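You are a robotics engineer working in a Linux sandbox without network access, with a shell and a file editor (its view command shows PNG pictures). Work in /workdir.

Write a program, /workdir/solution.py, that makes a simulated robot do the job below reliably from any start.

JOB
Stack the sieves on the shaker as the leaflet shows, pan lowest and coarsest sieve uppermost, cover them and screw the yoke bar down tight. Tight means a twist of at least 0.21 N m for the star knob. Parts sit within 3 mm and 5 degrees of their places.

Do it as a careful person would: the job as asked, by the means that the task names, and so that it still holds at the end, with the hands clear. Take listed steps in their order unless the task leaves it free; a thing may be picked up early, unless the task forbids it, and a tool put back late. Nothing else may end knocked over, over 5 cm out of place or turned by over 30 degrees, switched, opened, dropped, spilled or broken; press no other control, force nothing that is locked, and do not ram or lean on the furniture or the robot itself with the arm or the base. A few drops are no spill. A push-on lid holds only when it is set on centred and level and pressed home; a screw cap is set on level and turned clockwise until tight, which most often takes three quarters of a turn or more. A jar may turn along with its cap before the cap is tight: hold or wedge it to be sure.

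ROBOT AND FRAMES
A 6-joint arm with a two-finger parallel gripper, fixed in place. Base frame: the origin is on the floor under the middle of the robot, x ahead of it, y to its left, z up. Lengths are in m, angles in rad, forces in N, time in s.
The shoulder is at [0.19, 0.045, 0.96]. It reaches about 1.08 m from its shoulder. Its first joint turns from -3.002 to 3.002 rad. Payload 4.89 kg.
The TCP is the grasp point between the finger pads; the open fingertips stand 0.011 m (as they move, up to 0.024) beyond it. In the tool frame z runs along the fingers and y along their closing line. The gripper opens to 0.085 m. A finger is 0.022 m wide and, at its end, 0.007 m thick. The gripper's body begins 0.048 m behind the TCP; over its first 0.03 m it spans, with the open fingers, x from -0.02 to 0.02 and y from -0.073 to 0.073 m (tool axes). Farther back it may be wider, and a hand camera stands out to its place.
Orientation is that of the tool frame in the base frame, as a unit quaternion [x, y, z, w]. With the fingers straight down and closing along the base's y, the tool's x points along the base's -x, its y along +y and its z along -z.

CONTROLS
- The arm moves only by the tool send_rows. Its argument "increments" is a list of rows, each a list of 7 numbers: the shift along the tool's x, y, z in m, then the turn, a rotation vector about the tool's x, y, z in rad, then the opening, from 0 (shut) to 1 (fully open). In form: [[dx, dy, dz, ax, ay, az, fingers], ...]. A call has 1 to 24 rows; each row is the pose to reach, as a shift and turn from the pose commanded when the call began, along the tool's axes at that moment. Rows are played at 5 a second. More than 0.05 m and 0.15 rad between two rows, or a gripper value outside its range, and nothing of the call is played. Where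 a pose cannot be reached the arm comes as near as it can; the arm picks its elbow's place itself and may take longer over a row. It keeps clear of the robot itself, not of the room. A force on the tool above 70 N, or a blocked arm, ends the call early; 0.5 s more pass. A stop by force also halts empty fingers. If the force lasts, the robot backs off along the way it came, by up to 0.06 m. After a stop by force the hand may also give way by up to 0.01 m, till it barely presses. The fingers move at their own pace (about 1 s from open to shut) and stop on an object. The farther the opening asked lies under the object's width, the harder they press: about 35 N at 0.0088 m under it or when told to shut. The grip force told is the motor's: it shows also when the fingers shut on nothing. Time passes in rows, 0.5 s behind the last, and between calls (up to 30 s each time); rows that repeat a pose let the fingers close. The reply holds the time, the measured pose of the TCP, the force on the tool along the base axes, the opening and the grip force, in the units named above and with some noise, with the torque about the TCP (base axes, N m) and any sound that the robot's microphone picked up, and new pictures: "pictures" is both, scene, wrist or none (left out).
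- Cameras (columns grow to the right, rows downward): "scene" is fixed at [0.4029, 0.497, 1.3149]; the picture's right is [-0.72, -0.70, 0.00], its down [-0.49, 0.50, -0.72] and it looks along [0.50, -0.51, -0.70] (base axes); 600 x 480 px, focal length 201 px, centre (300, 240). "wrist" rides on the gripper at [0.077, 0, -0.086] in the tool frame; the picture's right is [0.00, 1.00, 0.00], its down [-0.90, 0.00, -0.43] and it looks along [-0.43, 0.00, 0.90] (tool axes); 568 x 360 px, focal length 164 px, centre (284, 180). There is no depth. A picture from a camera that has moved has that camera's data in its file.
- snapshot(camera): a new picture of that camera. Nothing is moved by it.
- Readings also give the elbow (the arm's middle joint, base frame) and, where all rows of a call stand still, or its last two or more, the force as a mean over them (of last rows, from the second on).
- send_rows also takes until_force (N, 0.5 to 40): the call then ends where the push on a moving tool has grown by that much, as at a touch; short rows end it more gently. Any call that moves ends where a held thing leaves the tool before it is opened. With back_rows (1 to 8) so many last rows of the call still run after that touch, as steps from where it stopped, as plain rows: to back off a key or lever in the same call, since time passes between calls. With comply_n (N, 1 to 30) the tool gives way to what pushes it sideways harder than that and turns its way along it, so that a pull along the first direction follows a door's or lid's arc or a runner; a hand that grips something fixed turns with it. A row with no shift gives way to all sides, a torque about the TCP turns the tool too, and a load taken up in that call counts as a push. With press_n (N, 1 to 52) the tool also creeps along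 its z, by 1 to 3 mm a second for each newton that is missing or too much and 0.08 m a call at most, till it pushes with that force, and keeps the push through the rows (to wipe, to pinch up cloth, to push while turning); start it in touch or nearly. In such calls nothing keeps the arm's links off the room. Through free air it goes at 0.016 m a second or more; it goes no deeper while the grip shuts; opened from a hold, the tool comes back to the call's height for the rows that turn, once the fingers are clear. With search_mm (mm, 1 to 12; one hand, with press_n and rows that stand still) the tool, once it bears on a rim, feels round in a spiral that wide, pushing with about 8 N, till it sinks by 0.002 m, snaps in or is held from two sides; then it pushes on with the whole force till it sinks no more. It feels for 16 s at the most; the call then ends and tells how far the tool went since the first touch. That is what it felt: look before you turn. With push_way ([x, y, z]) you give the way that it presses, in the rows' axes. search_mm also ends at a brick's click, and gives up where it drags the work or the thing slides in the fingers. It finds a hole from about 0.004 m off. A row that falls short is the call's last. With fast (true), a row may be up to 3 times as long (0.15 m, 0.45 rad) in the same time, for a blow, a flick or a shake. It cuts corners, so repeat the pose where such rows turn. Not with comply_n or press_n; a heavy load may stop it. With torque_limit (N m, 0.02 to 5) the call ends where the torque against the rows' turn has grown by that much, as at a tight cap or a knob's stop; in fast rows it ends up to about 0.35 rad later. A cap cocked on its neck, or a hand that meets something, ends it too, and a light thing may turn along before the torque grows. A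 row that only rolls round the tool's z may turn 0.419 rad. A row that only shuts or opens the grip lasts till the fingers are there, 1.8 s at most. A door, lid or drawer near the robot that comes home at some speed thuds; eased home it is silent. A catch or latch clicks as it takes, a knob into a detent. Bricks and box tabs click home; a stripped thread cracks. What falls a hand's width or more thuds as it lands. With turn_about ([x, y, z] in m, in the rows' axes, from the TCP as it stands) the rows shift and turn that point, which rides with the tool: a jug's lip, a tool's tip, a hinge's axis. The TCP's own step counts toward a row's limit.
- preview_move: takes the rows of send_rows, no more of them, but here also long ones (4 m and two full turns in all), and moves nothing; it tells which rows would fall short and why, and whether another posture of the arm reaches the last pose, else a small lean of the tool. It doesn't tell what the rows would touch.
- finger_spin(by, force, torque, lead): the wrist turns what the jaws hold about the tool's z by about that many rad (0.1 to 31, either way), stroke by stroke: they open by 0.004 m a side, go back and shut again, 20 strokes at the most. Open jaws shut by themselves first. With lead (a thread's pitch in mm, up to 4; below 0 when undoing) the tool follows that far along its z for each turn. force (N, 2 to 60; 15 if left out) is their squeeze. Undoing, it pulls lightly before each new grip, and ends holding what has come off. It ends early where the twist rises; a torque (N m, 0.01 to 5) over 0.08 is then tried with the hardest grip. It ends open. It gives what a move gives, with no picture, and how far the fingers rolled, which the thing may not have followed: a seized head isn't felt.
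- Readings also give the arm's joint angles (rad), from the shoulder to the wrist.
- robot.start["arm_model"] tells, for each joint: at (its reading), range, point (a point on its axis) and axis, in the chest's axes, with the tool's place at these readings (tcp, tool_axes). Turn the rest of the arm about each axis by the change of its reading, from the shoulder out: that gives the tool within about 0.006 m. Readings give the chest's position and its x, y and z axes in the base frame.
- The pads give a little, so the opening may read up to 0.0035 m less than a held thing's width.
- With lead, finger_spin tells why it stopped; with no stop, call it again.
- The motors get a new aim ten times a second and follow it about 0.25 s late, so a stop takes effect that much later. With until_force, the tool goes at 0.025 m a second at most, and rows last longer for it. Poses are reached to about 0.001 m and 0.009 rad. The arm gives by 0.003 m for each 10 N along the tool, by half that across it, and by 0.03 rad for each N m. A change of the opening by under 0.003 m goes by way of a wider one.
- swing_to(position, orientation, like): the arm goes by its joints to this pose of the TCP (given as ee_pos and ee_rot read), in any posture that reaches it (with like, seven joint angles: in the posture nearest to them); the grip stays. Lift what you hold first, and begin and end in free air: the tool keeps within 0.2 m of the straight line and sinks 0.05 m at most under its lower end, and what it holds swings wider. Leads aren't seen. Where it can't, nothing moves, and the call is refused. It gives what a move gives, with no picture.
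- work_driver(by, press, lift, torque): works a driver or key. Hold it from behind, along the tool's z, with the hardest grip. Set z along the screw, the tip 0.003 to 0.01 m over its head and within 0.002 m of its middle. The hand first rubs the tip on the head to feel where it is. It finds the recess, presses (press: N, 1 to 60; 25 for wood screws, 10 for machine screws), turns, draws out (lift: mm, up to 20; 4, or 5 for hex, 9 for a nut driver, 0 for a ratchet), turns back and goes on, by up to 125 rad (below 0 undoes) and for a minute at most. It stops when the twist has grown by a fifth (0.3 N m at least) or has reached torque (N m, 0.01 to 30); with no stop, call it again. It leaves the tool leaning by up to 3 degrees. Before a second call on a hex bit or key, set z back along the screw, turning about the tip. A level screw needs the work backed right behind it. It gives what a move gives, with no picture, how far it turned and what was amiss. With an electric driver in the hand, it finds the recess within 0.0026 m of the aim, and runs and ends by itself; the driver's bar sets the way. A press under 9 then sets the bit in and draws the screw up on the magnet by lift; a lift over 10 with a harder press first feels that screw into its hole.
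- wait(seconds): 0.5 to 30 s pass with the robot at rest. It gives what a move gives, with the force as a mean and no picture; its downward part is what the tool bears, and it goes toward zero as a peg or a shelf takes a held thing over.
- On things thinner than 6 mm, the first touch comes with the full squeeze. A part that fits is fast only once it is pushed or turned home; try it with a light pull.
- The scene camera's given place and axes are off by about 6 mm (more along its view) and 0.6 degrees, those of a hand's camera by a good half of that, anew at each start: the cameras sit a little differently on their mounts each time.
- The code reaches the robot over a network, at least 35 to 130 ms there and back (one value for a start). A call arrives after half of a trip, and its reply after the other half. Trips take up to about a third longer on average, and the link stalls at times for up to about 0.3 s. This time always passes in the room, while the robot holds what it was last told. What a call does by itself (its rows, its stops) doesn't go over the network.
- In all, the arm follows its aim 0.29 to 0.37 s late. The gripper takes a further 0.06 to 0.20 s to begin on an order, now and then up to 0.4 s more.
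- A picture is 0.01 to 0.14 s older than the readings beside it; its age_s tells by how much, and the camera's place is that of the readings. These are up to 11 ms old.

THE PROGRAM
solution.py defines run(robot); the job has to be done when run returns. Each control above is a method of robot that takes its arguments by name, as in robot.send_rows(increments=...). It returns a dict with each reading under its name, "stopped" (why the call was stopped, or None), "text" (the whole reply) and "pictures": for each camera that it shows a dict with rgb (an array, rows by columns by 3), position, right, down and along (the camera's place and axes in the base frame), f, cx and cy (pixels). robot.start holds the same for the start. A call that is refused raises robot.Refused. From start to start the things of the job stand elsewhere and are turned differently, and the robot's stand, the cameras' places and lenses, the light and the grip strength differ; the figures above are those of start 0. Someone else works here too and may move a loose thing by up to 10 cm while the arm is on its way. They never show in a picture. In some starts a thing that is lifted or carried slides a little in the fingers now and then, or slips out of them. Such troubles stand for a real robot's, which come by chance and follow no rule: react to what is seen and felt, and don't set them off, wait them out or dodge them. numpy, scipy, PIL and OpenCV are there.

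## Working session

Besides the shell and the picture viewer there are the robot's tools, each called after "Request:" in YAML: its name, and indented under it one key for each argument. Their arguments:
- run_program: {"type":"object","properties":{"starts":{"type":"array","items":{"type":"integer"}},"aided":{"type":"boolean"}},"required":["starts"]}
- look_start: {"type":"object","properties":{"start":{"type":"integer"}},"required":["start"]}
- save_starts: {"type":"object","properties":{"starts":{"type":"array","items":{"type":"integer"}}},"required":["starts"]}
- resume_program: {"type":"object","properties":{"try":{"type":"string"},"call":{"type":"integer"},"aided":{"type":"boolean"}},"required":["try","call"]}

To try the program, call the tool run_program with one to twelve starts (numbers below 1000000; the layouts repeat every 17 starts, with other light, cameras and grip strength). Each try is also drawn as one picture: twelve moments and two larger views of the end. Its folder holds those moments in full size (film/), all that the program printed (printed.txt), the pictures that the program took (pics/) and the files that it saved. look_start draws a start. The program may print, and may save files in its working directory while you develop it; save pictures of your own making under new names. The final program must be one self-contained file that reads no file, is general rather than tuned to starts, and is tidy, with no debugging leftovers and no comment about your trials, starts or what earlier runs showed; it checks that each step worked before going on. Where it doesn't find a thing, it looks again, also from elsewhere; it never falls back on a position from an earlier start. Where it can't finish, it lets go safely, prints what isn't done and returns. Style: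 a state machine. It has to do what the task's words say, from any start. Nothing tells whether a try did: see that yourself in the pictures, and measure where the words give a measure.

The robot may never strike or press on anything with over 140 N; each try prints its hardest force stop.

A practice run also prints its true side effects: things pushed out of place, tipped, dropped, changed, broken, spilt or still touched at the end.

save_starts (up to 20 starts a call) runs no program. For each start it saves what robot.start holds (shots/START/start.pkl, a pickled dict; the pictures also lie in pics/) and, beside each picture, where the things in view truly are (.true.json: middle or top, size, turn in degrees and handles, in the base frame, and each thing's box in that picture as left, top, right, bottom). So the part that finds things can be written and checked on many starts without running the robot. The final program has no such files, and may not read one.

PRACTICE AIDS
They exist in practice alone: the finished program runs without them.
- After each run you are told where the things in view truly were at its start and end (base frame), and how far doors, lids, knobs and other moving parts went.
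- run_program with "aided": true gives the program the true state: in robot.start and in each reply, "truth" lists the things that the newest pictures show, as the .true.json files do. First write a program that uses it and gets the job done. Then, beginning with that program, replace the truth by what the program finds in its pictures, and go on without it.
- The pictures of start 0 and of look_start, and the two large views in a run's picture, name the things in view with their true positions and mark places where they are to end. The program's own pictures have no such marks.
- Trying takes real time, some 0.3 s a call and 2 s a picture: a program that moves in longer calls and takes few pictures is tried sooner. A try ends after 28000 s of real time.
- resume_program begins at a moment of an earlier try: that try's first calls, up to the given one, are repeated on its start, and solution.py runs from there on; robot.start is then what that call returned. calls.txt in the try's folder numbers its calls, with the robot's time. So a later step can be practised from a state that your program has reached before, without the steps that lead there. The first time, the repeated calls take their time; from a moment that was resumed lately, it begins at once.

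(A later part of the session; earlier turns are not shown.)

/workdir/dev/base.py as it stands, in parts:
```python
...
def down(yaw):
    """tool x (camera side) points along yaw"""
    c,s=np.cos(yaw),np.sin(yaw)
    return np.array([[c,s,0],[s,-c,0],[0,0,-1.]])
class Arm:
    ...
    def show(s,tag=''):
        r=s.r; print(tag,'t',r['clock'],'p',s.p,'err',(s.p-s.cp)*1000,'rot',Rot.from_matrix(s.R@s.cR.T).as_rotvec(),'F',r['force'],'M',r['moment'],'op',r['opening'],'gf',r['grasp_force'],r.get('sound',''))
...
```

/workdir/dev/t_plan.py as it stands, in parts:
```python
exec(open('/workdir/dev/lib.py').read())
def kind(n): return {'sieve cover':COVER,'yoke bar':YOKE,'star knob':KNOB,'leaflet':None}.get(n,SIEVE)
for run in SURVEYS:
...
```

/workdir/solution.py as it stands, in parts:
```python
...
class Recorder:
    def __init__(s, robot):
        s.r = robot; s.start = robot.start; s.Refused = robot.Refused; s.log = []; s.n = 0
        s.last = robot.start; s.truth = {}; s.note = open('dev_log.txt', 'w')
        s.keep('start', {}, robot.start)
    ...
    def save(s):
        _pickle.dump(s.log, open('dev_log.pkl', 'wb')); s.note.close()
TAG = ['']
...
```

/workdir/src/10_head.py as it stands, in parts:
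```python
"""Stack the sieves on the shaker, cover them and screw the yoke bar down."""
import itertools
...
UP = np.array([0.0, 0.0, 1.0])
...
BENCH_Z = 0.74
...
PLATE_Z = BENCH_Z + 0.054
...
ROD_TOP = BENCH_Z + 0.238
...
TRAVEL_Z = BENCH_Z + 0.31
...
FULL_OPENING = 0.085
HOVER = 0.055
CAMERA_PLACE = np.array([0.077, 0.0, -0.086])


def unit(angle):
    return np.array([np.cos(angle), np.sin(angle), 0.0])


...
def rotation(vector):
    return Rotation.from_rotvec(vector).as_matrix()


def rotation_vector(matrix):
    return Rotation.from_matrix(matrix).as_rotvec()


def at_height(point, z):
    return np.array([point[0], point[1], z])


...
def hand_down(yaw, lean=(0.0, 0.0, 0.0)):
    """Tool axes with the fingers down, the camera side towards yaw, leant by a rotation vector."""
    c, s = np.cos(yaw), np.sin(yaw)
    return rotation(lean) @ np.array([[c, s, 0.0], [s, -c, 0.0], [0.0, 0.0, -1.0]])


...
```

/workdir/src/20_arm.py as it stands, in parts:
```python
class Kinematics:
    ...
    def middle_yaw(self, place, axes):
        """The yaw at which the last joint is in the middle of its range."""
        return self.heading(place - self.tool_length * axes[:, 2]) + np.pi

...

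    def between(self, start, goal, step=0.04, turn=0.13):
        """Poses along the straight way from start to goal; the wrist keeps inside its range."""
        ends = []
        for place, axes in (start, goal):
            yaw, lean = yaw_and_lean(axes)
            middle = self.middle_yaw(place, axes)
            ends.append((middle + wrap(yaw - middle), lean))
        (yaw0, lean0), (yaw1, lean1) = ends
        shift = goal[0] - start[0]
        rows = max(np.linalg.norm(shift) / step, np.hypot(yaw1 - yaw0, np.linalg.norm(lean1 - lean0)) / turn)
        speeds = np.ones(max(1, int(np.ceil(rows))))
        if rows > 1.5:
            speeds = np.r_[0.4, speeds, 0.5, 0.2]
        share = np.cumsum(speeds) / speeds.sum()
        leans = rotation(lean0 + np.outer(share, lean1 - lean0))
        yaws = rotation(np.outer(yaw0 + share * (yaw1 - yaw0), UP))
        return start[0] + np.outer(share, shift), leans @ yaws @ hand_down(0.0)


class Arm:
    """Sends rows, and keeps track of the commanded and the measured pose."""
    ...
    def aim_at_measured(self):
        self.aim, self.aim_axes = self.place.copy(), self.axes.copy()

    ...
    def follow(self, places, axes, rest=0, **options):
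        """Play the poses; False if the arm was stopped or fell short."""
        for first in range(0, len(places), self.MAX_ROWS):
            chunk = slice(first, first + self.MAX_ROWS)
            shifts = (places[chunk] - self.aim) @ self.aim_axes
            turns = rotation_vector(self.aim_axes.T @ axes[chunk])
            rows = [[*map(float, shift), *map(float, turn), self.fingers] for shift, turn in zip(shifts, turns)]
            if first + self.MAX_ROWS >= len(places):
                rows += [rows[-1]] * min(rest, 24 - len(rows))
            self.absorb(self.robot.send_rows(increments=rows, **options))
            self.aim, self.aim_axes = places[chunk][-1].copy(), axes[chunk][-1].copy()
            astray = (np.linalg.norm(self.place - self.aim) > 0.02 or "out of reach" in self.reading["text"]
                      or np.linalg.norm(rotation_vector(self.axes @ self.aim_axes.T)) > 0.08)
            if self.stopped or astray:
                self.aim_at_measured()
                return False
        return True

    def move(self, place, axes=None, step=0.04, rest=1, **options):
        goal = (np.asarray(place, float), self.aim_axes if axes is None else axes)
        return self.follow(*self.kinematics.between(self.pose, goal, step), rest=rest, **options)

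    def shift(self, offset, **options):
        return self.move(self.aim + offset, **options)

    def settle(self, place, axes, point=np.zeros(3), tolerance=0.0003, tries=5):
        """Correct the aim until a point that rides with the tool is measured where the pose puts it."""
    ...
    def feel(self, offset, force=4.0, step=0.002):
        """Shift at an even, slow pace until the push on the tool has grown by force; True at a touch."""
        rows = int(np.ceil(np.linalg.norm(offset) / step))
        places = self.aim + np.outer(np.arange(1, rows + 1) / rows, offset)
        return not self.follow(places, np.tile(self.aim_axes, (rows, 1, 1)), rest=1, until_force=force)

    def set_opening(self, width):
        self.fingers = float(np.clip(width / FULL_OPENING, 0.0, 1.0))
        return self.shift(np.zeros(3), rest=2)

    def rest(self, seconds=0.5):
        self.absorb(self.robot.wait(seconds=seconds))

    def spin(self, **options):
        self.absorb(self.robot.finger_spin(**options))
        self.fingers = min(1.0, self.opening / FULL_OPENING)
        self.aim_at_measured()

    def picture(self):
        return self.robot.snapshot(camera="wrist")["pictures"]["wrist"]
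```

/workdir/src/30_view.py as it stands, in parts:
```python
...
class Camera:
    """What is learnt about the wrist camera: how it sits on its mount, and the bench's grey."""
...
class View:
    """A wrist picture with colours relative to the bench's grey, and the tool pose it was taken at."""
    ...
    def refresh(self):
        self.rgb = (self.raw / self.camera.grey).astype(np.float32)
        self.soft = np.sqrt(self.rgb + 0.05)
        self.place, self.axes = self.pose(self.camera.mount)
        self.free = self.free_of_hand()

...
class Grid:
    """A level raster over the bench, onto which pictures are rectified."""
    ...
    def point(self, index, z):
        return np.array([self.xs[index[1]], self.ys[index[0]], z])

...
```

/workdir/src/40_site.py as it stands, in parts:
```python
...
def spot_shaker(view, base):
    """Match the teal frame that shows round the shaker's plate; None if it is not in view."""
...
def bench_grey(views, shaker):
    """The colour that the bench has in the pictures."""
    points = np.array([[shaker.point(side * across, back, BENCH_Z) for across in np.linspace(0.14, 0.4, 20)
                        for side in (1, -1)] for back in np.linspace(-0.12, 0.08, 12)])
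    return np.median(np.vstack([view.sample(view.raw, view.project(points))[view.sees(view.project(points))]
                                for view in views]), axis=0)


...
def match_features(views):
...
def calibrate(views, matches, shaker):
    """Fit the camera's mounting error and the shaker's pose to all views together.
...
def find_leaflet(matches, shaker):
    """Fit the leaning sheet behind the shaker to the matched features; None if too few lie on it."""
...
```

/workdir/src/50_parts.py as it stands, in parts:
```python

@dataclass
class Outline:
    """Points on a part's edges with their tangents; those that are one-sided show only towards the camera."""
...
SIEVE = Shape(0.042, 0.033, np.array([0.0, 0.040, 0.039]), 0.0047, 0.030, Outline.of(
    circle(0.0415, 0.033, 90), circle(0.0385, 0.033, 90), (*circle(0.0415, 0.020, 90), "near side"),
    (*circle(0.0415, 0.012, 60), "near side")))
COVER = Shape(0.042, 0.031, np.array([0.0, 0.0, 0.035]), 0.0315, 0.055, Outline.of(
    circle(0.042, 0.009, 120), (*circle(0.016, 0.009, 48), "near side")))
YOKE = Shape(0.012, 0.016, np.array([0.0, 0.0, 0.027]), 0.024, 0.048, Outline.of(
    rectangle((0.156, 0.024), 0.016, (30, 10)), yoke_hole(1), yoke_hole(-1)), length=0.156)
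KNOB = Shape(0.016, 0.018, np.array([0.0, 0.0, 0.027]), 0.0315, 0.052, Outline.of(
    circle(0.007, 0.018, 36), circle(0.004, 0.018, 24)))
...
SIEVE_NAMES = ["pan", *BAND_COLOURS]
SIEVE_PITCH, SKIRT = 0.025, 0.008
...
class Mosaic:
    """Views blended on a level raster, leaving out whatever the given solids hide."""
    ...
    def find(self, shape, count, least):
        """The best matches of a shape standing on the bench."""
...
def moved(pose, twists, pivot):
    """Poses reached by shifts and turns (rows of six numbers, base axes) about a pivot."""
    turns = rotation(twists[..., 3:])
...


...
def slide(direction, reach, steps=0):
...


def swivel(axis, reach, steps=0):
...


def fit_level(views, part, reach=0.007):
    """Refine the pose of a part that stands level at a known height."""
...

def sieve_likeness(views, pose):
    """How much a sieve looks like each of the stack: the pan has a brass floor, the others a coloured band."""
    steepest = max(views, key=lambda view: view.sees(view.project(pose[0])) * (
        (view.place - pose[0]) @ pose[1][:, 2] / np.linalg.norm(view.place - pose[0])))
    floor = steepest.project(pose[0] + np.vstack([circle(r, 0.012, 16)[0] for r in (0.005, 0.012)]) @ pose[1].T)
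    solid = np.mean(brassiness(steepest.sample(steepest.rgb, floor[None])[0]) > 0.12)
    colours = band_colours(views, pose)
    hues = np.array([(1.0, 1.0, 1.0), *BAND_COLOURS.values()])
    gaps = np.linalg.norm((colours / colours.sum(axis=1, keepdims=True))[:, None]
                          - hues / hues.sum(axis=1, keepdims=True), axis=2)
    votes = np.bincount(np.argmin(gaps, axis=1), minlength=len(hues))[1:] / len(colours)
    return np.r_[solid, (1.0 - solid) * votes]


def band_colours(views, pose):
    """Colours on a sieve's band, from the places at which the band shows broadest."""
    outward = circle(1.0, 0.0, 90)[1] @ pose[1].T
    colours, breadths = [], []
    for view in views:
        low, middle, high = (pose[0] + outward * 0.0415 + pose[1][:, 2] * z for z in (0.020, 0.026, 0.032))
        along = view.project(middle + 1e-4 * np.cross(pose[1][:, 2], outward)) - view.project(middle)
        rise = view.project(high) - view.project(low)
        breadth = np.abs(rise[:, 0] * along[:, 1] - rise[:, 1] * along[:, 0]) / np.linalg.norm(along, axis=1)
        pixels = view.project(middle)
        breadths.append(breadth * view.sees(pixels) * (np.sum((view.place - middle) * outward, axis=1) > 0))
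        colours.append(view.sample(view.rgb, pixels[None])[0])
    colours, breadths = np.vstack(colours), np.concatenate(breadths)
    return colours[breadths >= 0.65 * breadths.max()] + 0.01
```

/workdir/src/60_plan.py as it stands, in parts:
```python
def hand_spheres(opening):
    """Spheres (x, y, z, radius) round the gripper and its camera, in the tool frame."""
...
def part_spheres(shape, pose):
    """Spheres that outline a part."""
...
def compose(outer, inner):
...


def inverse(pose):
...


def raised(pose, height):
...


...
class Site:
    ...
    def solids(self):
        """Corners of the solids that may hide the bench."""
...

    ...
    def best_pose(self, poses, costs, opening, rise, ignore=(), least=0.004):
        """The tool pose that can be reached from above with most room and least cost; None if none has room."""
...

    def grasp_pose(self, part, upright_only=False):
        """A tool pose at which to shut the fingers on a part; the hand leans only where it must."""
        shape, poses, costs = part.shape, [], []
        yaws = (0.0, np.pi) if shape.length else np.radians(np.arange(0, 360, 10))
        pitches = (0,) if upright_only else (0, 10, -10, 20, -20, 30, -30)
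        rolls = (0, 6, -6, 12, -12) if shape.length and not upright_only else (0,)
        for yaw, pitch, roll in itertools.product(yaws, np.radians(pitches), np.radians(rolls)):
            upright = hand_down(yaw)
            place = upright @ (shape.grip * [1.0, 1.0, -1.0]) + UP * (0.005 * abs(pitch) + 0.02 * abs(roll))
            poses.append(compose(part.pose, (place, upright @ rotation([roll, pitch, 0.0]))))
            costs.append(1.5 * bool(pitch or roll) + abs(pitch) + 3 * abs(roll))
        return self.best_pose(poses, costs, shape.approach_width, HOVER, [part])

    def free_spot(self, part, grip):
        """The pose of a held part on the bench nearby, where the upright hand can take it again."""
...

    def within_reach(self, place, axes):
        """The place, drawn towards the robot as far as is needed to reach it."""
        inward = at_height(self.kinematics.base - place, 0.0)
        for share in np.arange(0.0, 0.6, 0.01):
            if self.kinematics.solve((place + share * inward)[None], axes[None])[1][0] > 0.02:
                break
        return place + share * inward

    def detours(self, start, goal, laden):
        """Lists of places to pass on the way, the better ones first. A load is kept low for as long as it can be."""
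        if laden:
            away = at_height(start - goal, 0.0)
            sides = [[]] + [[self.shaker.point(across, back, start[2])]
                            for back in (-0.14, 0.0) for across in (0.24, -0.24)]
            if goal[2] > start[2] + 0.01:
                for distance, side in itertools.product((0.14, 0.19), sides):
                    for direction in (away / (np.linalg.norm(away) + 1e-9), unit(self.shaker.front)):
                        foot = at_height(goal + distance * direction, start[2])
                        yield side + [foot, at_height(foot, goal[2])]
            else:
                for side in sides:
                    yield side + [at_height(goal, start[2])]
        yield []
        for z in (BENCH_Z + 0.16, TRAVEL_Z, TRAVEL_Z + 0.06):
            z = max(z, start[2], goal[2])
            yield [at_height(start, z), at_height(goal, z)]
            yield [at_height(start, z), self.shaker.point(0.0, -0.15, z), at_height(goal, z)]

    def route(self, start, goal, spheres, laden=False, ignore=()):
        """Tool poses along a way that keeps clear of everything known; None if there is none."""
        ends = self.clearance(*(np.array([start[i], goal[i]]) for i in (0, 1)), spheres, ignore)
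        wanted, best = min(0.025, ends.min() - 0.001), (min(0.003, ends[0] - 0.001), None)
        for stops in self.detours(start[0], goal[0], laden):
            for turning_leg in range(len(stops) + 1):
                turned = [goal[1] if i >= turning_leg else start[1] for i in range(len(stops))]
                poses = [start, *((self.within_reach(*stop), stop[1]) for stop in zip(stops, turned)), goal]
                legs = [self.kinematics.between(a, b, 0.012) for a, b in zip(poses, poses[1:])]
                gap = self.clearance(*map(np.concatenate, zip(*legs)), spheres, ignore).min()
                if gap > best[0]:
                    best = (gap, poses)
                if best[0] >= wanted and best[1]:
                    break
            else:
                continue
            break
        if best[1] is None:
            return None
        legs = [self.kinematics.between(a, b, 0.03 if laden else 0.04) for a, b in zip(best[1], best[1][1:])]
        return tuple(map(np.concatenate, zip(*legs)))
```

```bash
cd /workdir && python3 - <<'E'
s=open('/workdir/src/50_parts.py').read()
s=s.replace("""    votes = np.bincount(np.argmin(gaps, axis=1), minlength=len(hues))[1:] / len(colours)
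    return np.r_[solid, (1.0 - solid) * votes]""","""    votes = np.bincount(np.argmin(gaps, axis=1), minlength=len(hues))[1:]
    return np.r_[solid, (1.0 - solid) * votes / (votes.sum() + 0.1 * len(colours))]""")
s=s.replace("breadths >= 0.65 * breadths.max()","breadths >= 0.55 * breadths.max()")
s=s.replace('''def sieve_likeness(''','''def fit_in_hand(view, shape, pose, far=True):
    """Refine the pose of a held part, which can slide and pivot only between the pads."""
    across, closing, along = view.tool_axes.T
    steps = (12, 10) if far else (3, 2)
    freedoms = [slide(across, 0.0008 * steps[0], steps[0]), slide(along, 0.0008 * steps[0], steps[0]),
                swivel(closing, 0.03 * steps[1], steps[1]), slide(closing, 0.0005)]
    return fit_pose([view], shape, pose, freedoms, view.tool_place)


def sieve_likeness(''')
open('/workdir/src/50_parts.py','w').write(s)
E
cat > src/70_job.py <<'E'


class State(Enum):
    SURVEY = auto()
    CHOOSE = auto()
    SEARCH = auto()
    APPROACH = auto()
    GRASP = auto()
    SET_DOWN = auto()
    CARRY = auto()
    SEAT = auto()
    SCREW = auto()
    INSPECT = auto()
    TIGHTEN = auto()
    FINISH = auto()


class Stuck(Exception):
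    """The job cannot go on."""


@dataclass
class Step:
    """A part to be fitted: the height of its foot when seated, and how far it sinks after it could first touch."""
    name: str
    shape: Shape
    seat_z: float
    sink: float
    side: int = 0
    setbacks: int = 0


def leaflet_steps():
    steps = [Step(name, SIEVE, PLATE_Z + i * SIEVE_PITCH, SKIRT) for i, name in enumerate(SIEVE_NAMES)]
    steps.append(Step("cover", COVER, PLATE_Z + 5 * SIEVE_PITCH, SKIRT))
    yoke_z = steps[-1].seat_z + COVER.height
    steps.append(Step("yoke bar", YOKE, yoke_z, ROD_TOP - yoke_z))
    return steps + [Step("star knob", KNOB, ROD_TOP - 0.003, 0.003, side) for side in (1, -1)]


class Job:
    MAX_SETBACKS = 12

    def __init__(self, robot):
        self.arm = Arm(robot)
        self.camera = Camera()
        self.steps = leaflet_steps()
        self.site = None
        self.part = None
        self.grip = None
        self.grip_seen = None
        self.seat_tool = None

    def run(self):
        handlers = {State.SURVEY: self.survey, State.CHOOSE: self.choose, State.SEARCH: self.search,
                    State.APPROACH: self.approach, State.GRASP: self.grasp, State.SET_DOWN: self.set_down,
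                    State.CARRY: self.carry, State.SEAT: self.seat, State.SCREW: self.screw,
                    State.INSPECT: self.inspect, State.TIGHTEN: self.tighten, State.FINISH: self.finish}
        state = State.SURVEY
        while state is not None:
            state = handlers[state]()

    @property
    def step(self):
        return self.steps[0]

    def setback(self, trouble, state):
        """Note that the present step has gone wrong, and go on with the given state if it may be tried again."""
        print(f"{self.step.name}: {trouble}")
        self.step.setbacks += 1
        if self.step.setbacks > self.MAX_SETBACKS:
            raise Stuck(trouble)
        return state

    # Looking and moving.

    def look(self):
        return View(self.arm.picture(), self.camera, self.arm.place, self.arm.axes, self.arm.opening)

    def travel(self, goal, ignore=()):
        """Go to a tool pose by a clear way, with whatever is held; False if there is none or the arm was stopped."""
        arm = self.arm
        arm.aim_at_measured()
        spheres = hand_spheres(arm.opening)
        if self.grip is not None:
            spheres = np.vstack([spheres, part_spheres(self.part.shape, self.grip)])
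        way = self.site.route(arm.pose, goal, spheres, self.grip is not None, [self.part, *ignore])
        return way is not None and arm.follow(*way, rest=1)

    def look_from_above(self, place, yaw, pitch=0.0):
        """A view from over everything on the bench."""
        axes = hand_down(yaw) @ rotation([0.0, pitch, 0.0])
        self.arm.move(self.arm.kinematics.within_reach(place, axes), axes, rest=2)
        return self.look()

    def rise(self):
        arm = self.arm
        if arm.place[2] < TRAVEL_Z - 0.005:
            goal = arm.kinematics.within_reach(at_height(arm.place, TRAVEL_Z), arm.axes), arm.axes
            if not (self.site and self.travel(goal)):
                arm.move(*goal)

    def look_along_bench(self, shaker, back=-0.10, turn=0.0):
        yaw = shaker.front + turn
        return [self.look_from_above(shaker.point(across, back, TRAVEL_Z) - 0.077 * unit(yaw), yaw)
                for across in (0.4, 0.2, -0.2, -0.4)]

    def look_round_shaker(self, shaker, turn=0.0):
        middle = self.arm.kinematics.middle_yaw(at_height(shaker.centre, TRAVEL_Z), hand_down(0.0)) + turn
        return [self.look_from_above(at_height(shaker.centre - 0.04 * unit(middle + yaw), TRAVEL_Z), middle + yaw, pitch)
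                for yaw, pitch in np.radians([(150, 0), (90, -15), (30, 15), (-30, -20), (-90, 15), (-150, 0)])]

    def take_stock(self, views):
        """Replace the list of loose parts by those that the views show."""
        site = self.site
        mosaic = Mosaic(views, Grid(site.shaker.centre, 0.64, 0.002), site.solids())
        wanted = [step.shape for step in self.steps]
        covers = mosaic.find(COVER, wanted.count(COVER), 0.45)
        sieves = [sieve for sieve in mosaic.find(SIEVE, 8, 0.2)
                  if all(np.linalg.norm(sieve.place - cover.place) > 0.06 for cover in covers)]
        names = [step.name for step in self.steps if step.shape is SIEVE]
        likeness = [sieve_likeness(views, sieve.pose)[len(SIEVE_NAMES) - len(names):] + sieve.score for sieve in sieves]
        site.loose = covers + mosaic.find(YOKE, wanted.count(YOKE), 0.55) + mosaic.find(KNOB, wanted.count(KNOB), 0.5)
        for i, j in zip(*linear_sum_assignment(np.reshape(likeness, (len(sieves), len(names))), maximize=True)):
            sieves[i].name = names[j]
            site.loose.append(sieves[i])

    def look_closely(self, view):
        """Find the present part again near where it was seen last."""
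        part, shape = self.part, self.part.shape
        mosaic = Mosaic([view], Grid(part.place, 0.14 + shape.length / 2 + shape.radius, 0.0015), self.site.solids())
        others = [other for other in self.site.loose if other is not part]
        for found in sorted(mosaic.find(shape, 4, 0.15), key=lambda found: np.linalg.norm(found.place - part.place)):
            if any(np.linalg.norm(found.place - other.place) < 0.015 for other in others):
                continue
            fit_level([view], found)
            if found.score > 0.55:
                part.place, part.axes = found.pose
                return True
        return False

    def still_held(self):
        return abs(self.arm.opening - self.part.shape.width) < 0.003

    def check_grip(self):
        """See how the part lies in the hand now; False if it cannot be made out."""
        view = self.look()
        tool = view.tool_place, view.tool_axes
        pose, quality = fit_in_hand(view, self.part.shape, compose(tool, self.grip_seen))
        seen = compose(inverse(tool), pose)
        before, after = (part_spheres(self.part.shape, grip)[:, :3] for grip in (self.grip_seen, seen))
        if quality > 0.45 and np.linalg.norm(after - before, axis=1).max() > 0.0012:
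            self.grip = compose(compose(seen, inverse(self.grip_seen)), self.grip)
            self.grip_seen = seen
        return quality > 0.45

    def held_pose(self):
        return compose((self.arm.place, self.arm.axes), self.grip)

    def let_go(self):
        """Open the fingers and draw them up clear of the part."""
        self.grip = None
        self.arm.set_opening(self.part.shape.approach_width)
        self.arm.shift(UP * HOVER, rest=2)

    def lost(self):
        """After a part has left the hand: it is to be looked for where it fell."""
        self.part.place = at_height(self.held_pose()[0], BENCH_Z)
        self.grip = None
        self.arm.rest(1.0)
        self.arm.shift(UP * 0.03)
        return self.setback("it slipped out of the fingers", State.APPROACH)

    # The states.

    def survey(self):
        """Find the shaker, calibrate the camera on the scene, and find the leaflet and the parts."""
        arm = self.arm
        for side, turn in ((0.0, 0.0), (0.3, 0.15), (-0.3, -0.15), (0.0, 0.25)):
            overview = self.look_from_above(arm.kinematics.base + [0.46, side, 0.0] + at_height([0, 0], 1.2 - arm.kinematics.base[2]), np.pi + side)
            shaker = spot_shaker(overview, arm.kinematics.base)
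            if shaker is None:
                continue
            views = [overview, *self.look_along_bench(shaker, turn=turn), *self.look_round_shaker(shaker, turn)]
            self.camera.grey = bench_grey(views, shaker)
            for view in views:
                view.refresh()
            matches = match_features(views)
            shaker, quality = calibrate(views, matches, shaker)
            leaflet = find_leaflet(matches, shaker) if matches else None
            if quality > 0.35 and leaflet:
                self.site = Site(arm.kinematics, shaker, leaflet)
                self.take_stock(views)
                return State.CHOOSE
        raise Stuck("the shaker and its leaflet were not found")

    def choose(self):
        """Pick out the part for the next step."""
        if not self.steps:
            return State.TIGHTEN
        parts = [part for part in self.site.loose if part.shape is self.step.shape and part.name in ("", self.step.name)]
        if not parts:
            return self.setback("not seen", State.SEARCH)
        self.part = max(parts, key=lambda part: self.site.shaker.axes[:, 0] @ part.place * self.step.side)
        return State.APPROACH

    def search(self):
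        """Look over the bench anew, each time from other places."""
        self.part = None
        self.rise()
        self.arm.set_opening(FULL_OPENING)
        shaker, count = self.site.shaker, self.step.setbacks
        views = self.look_along_bench(shaker, (-0.12, 0.02, -0.2)[count % 3], (0.5, -0.5)[count % 2])
        self.take_stock(views + self.look_round_shaker(shaker)[::2])
        return State.CHOOSE

    def approach(self):
        """Hover over the part and look at it, until it is found where the hand expects it."""
        part = self.part
        for _ in range(4):
            grasp, expected = self.site.grasp_pose(part), part.place
            if grasp is None:
                return self.setback("there is no room to take hold of it", State.SEARCH)
            self.arm.fingers = part.shape.approach_width / FULL_OPENING
            if not self.travel(raised(grasp, HOVER)):
                return self.setback("the way to it is blocked", State.SEARCH)
            self.arm.rest()
            if not self.look_closely(self.look()):
                return self.setback("it is not where it was", State.SEARCH)
            if np.linalg.norm(part.place - expected) < 0.012:
                return State.GRASP
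        return self.setback("it is not seen at one place", State.SEARCH)

    def grasp(self):
        """Take hold of the part, see how it lies in the hand, and lift it."""
        arm, part, shape = self.arm, self.part, self.part.shape
        grasp = self.site.grasp_pose(part, near=arm.axes)
        if grasp is None or not arm.move(*raised(grasp, 0.03)) or not arm.settle(*raised(grasp, 0.03), tolerance=0.001, tries=2):
            return self.setback("the hand cannot get over it", State.SEARCH)
        if arm.feel(UP * (grasp[0][2] - arm.place[2]), 6.0, 0.004) or not arm.settle(*grasp, tolerance=0.0006, tries=3):
            arm.shift(UP * HOVER)
            return self.setback("the fingers met something", State.APPROACH)
        arm.set_opening(0.0)
        view = self.look()
        fit_level([view], part, 0.004)
        if not self.still_held() or part.score < 0.4:
            self.let_go()
            return self.setback("the fingers did not get hold of it", State.APPROACH)
        if shape is SIEVE:
            likeness = sieve_likeness([view], part.pose)
            if likeness.max() > 0.4 and SIEVE_NAMES[np.argmax(likeness)] != part.name:
                self.let_go()
                return self.setback("this is another sieve", State.SEARCH)
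        tool = inverse((arm.place, arm.axes))
        self.grip = compose(tool, part.pose)
        self.grip_seen = compose(tool, fit_in_hand(view, shape, part.pose, far=False)[0])
        if not arm.move(arm.kinematics.within_reach(arm.aim + UP * CARRY_HEIGHT, arm.aim_axes), step=0.02) and not self.still_held():
            return self.lost()
        return State.CARRY

    def set_down(self):
        """Put the part on the bench, to take it again with a better grip."""
        arm, part = self.arm, self.part
        spot = self.site.free_spot(part, self.grip)
        if spot is None:
            raise Stuck("there is no free place on the bench")
        tool = compose(spot, inverse(self.grip))
        arrived = self.travel(raised(tool, CARRY_HEIGHT))
        if arrived:
            arm.feel(-UP * (CARRY_HEIGHT + 0.01), 4.0, 0.003)
        if not self.still_held():
            return self.lost()
        if not arrived:
            return self.setback("the way to the bench is blocked", State.SET_DOWN)
        part.place, part.axes = at_height(self.held_pose()[0], BENCH_Z), spot[1]
        self.let_go()
        return State.APPROACH

    def seat_place(self):
        """Where the foot of the present part is to go."""
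        step, shaker = self.step, self.site.shaker
        if step.shape is KNOB:
            return shaker.rod(step.side, step.seat_z)
        middle = at_height(shaker.centre, step.seat_z)
        if step.shape is YOKE or not self.site.fitted:
            return middle
        below = at_height(self.site.fitted[-1].place, step.seat_z)
        return below + np.clip(middle - below, -0.0002, 0.0002)

    def plan_seat(self, near=None):
        """The tool pose that seats the part as it lies in the hand; None if it lies too badly."""
        shape, axis = self.part.shape, self.grip[1][:, 2]
        if abs(axis[0]) > np.sin(MOST_PIVOT) or abs(axis[1]) > 0.04 or self.grip[0][2] > shape.grip[2] + MOST_SLIDE:
            return None
        yaws = (0.0, np.pi) if shape.length else np.radians(np.arange(0, 360, 5))
        poses = [compose((self.seat_place(), rotation(UP * (self.site.shaker.yaw + yaw))), inverse(self.grip))
                 for yaw in yaws]
        costs = [turning_cost(axes, near) for _, axes in poses]
        return self.site.best_pose(poses, costs, shape.approach_width, HOVER, self.site.fitted[-1:] if shape is not KNOB else self.site.fitted[:7])

    def carry(self):
        """Bring the part over its place."""
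        self.seat_tool = self.plan_seat()
        if self.seat_tool is None:
            return State.SET_DOWN
        arrived = self.travel(raised(self.seat_tool, self.step.sink + 0.012))
        if not self.still_held():
            return self.lost()
        return State.SEAT if arrived else self.setback("the way to the shaker is blocked", State.SET_DOWN)

    def seat(self):
        """Lower the part on to its place; where it lands on an edge, lift it and try close by."""
        arm, step = self.arm, self.step
        for nudge in NUDGES:
            if not self.still_held():
                return self.lost()
            tool = self.plan_seat(arm.axes) if self.check_grip() else None
            if tool is None:
                arm.shift(UP * 0.01)
                return self.setback("it has slid too far in the fingers", State.SET_DOWN)
            tool = tool[0] + np.r_[nudge, 0.0], tool[1]
            for height in (0.006, 0.003):
                arm.move(arm.aim + tool[0] + UP * (step.sink + height) - arm.place, tool[1] @ arm.axes.T @ arm.aim_axes)
            arm.settle(*raised(tool, step.sink + 0.003), self.grip[0])
            touched = arm.feel(-UP * (step.sink + 0.008), 3.0, 0.001 if step.sink < 0.02 else 0.0015)
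            if not self.still_held():
                return self.lost()
            self.check_grip()
            if touched and self.held_pose()[0][2] - step.seat_z < min(0.5 * step.sink, 0.003):
                if step.shape is KNOB:
                    return State.SCREW
                self.let_go()
                return State.INSPECT
            print(f"{step.name}: not in, {self.held_pose()[0][2] - step.seat_z:.4f} {touched}")
            arm.shift(UP * (tool[0][2] + step.sink + 0.008 - arm.place[2]))
        return self.setback("it does not go into its place", State.SET_DOWN)

    def screw(self):
        """Start the knob on its thread, prove that it has taken, and run it down."""
        arm = self.arm
        self.grip = None
        for _ in range(4):
            arm.spin(by=20.0, force=15.0, torque=0.3, lead=1.25)
            if arm.stopped:
                break
        self.let_go()
        return State.INSPECT

    def inspect(self):
        """See that the part sits where it belongs."""
        part, step = self.part, self.step
        z = step.seat_z if step.shape is not KNOB else BENCH_Z + 0.226
        part.place = at_height(self.seat_place(), z)
        part.axes = self.site.shaker.axes
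        fit_level([self.look()], part, 0.003)
        self.site.loose.remove(part)
        self.site.fitted.append(part)
        self.steps.pop(0)
        return State.CHOOSE

    def tighten(self):
        return State.FINISH

    def finish(self):
        self.part = None
        self.rise()
        return None


def run(robot):
    Job(robot).run()
E
python3 - <<'E'
s=open('/workdir/src/60_plan.py').read()
i=s.index("    def within_reach"); j=s.index("    def detours")
wr=s[i:j]; s=s[:i]+s[j:]
s=s.replace("self.within_reach(","self.kinematics.within_reach(")
s=s.replace("def grasp_pose(self, part, upright_only=False):","def grasp_pose(self, part, upright_only=False, near=None):")
s=s.replace("+ abs(pitch) + 3 * abs(roll))","+ abs(pitch) + 3 * abs(roll) + turning_cost(poses[-1][1], near))")
s=s.replace('''@dataclass
class Site:''','''def turning_cost(axes, near):
    """Favours tool axes like the given ones, if any are given."""
    return 0.0 if near is None else 2.0 * np.linalg.norm(axes - near)


@dataclass
class Site:''')
open('/workdir/src/60_plan.py','w').write(s)
s=open('/workdir/src/20_arm.py').read()
s=s.replace("    def between(",wr.replace("self.kinematics.","self.")+"    def between(")
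open('/workdir/src/20_arm.py','w').write(s)
s=open('/workdir/src/10_head.py').read()
s=s.replace("HOVER = 0.055\n","HOVER = 0.055\nCARRY_HEIGHT = 0.05\nMOST_PIVOT, MOST_SLIDE = np.radians(8), 0.008\nNUDGES = [(0.0, 0.0), (0.0, 0.0)] + [(0.0011 * np.cos(a), 0.0011 * np.sin(a)) for a in np.radians([0, 180, 60, 240, 120, 300])]\n")
open('/workdir/src/10_head.py','w').write(s)
E
cat > dev/hooks.py <<'E'


# ---------------- dev only: recording ----------------
import pickle as _pickle, time as _time, traceback as _tb, builtins as _b
TAG = ['']; REC = [None]; JOB = [None]
def _f(x):
    if isinstance(x, np.ndarray): return '[' + ' '.join(f'{v:.4f}' for v in x.ravel()) + ']'
    if isinstance(x, float): return f'{x:.3f}'
    return str(x)
def note(*a):
    r = REC[0]; r.note.write(f"{r.n:4d} t={r.last.get('clock', 0):6.1f} " + ' '.join(map(_f, a)) + '\n'); r.note.flush()
def print(*a):
    note('PRINT', *a); _b.print(*a)
class Recorder:
    def __init__(s, robot):
        s.r = robot; s.start = robot.start; s.Refused = robot.Refused; s.log = []; s.n = 0; REC[0] = s
        s.last = robot.start; s.note = open('dev_log.txt', 'w'); s.now = []
        s.keep('start', {}, robot.start)
    def keep(s, name, kw, r):
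        if 'ee_pos' in r: s.last = r
        if r.get('pictures'): s.now = r.get('truth') or []
        j = JOB[0]; state = None
        if j is not None and r.get('pictures'):
            state = dict(mount=j.camera.mount.copy(), grey=j.camera.grey, grip=j.grip, step=j.steps[0].name if j.steps else '', part=j.part and j.part.pose,
                         shaker=j.site and (j.site.shaker.centre, j.site.shaker.yaw), leaflet=j.site and (j.site.leaflet.foot, j.site.leaflet.yaw, j.site.leaflet.half_width))
        s.log.append(dict(n=s.n, call=name, tag=TAG[0], state=state, kw={k: v for k, v in kw.items() if k != 'increments'}, rows=len(kw.get('increments', [])), reply={k: v for k, v in r.items() if k != 'truth' or r.get('pictures')}, last={k: v for k, v in s.last.items() if k not in ('pictures', 'truth')}))
        if name not in ('start', 'snapshot') and (r.get('stopped') or r.get('sound') or name == 'finger_spin'):
            note('   ', name, {k: v for k, v in kw.items() if k != 'increments'}, 'stopped:', r.get('stopped'), 'sound:', r.get('sound'), np.array(r['ee_pos']), r['opening'], r['force'], r['moment'], r['text'][:400].replace('\n', ' | ') if name == 'finger_spin' else '')
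    def __getattr__(s, name):
        def f(**kw):
            r = getattr(s.r, name)(**kw); s.n += 1; s.keep(name, kw, r); return r
        return f
    def save(s):
        _pickle.dump(s.log, open('dev_log.pkl', 'wb')); s.note.close()
def _truth(place):
    T = [t for t in REC[0].now if t['name'] != 'leaflet']
    if not T: return ''
    t = min(T, key=lambda t: np.linalg.norm(np.array(t['centre']) - place - [0, 0, t['size'][2] / 2]))
    return f"truth {t['name']} d=" + _f(place - [t['centre'][0], t['centre'][1], t['centre'][2] - t['size'][2] / 2]) + f" tilt {t['tilt']}"
def _wrap_state(name):
    f = getattr(Job, name)
    def g(self):
        TAG[0] = name; t0 = _time.process_time(); note('==', name, self.steps[0].name if self.steps else '')
        r = f(self)
        if _time.process_time() - t0 > 2: note('    cpu', _time.process_time() - t0)
        if name in ('survey', 'search'): note('   ', [(p.name, np.round(p.place[:2], 3).tolist(), round(float(p.score), 2)) for p in self.site.loose], self.site.shaker.centre, self.camera.mount)
        return r
    setattr(Job, name, g)
for _s in State: _wrap_state(_s.name.lower())
_fit_pose = fit_pose
def fit_pose(views, shape, pose, freedoms, pivot=None):
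    p, q = _fit_pose(views, shape, pose, freedoms, pivot); A = views[0].tool_axes
    note('    fit', len(freedoms), 'q', float(q), p[0], 'moved(tool)', (p[0] - pose[0]) @ A, 'rot', np.degrees(rotation_vector(p[1] @ pose[1].T) @ A).round(1).tolist(), _truth(p[0]))
    return p, q
_settle = Arm.settle
def _settle2(self, place, axes, point=np.zeros(3), **k):
    n = REC[0].n; r = _settle(self, place, axes, point, **k)
    note('    settle', REC[0].n - n, place + axes @ point - self.place - self.axes @ point, float(np.linalg.norm(rotation_vector(axes @ self.axes.T)))); return r
Arm.settle = _settle2
_init = Job.__init__
def _init2(self, robot):
    _init(self, robot); JOB[0] = self
Job.__init__ = _init2
_run = run
def run(robot):
    rec = Recorder(robot)
    try: _run(rec)
    except Exception: note(_tb.format_exc()); _b.print(_tb.format_exc()[-600:])
    finally: note('END'); rec.save()
E
cat > dev/build.sh <<'E'
#!/bin/bash
# build.sh [final | extra dev files]
cd /workdir
if [ "$1" = final ]; then cat src/*.py > solution.py; else cat src/*.py dev/hooks.py "$@" > solution.py; fi
python3 -c "import ast;ast.parse(open('solution.py').read())" && python3 -c "exec(open('solution.py').read())" && wc -l solution.py
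E
chmod +x dev/build.sh; dev/build.sh
```

```text
1498 solution.py
```

Request:
run_program:
  starts: [1]
  aided: true

```text
start 1: the program ran to its end; ended at 768 s after 392 calls; force stops 0; side effects: shaker nut on the floor; picture: runs/012_start1/film.png
truly, at the start (base frame, m): catch pan middle [0.85, -0.13, 0.757], turned -96.0 degrees; dust sieve middle [0.473, 0.332, 0.757], turned -41.0 degrees; sand sieve middle [0.945, 0.036, 0.757], turned 54.0 degrees; grit sieve middle [0.304, 0.262, 0.757], turned -104.0 degrees; gravel sieve middle [0.581, 0.021, 0.757], turned -52.0 degrees; sieve cover middle [0.426, 0.204, 0.755], turned -121.0 degrees; yoke bar middle [0.744, 0.044, 0.748], turned 40.0 degrees; star knob middle [0.345, 0.357, 0.749], turned 25.0 degrees; star knob middle [0.38, 0.525, 0.749], turned -45.0 degrees
truly, at the end (base frame, m): catch pan middle [0.635, 0.21, 0.81], turned -133.0 degrees; dust sieve middle [0.636, 0.21, 0.835], turned -126.0 degrees; sand sieve middle [0.635, 0.21, 0.86], turned -5.0 degrees; grit sieve middle [0.634, 0.21, 0.885], turned -15.0 degrees; gravel sieve middle [0.634, 0.21, 0.91], turned -89.0 degrees; sieve cover middle [0.633, 0.211, 0.934], turned -150.0 degrees; yoke bar middle [0.634, 0.21, 0.958], turned -45.0 degrees; star knob middle [0.679, 0.167, 0.975], turned -26.0 degrees; leaflet middle [0.736, 0.39, 0.873], turned -32.0 degrees
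pan: not in, 0.0054 True
pan: not in, 0.0074 True
pan: not in, 0.0094 True
pan: not in, 0.0061 True
pan: not in, 0.0062 True
pan: not in, 0.0092 True
dust sieve: not in, 0.0079 True
dust sieve: not in, 0.0076 True
dust sieve: not in, 0.0064 True
dust sieve: not in, 0.0078 True
yoke bar: not in, 0.0283 True
```

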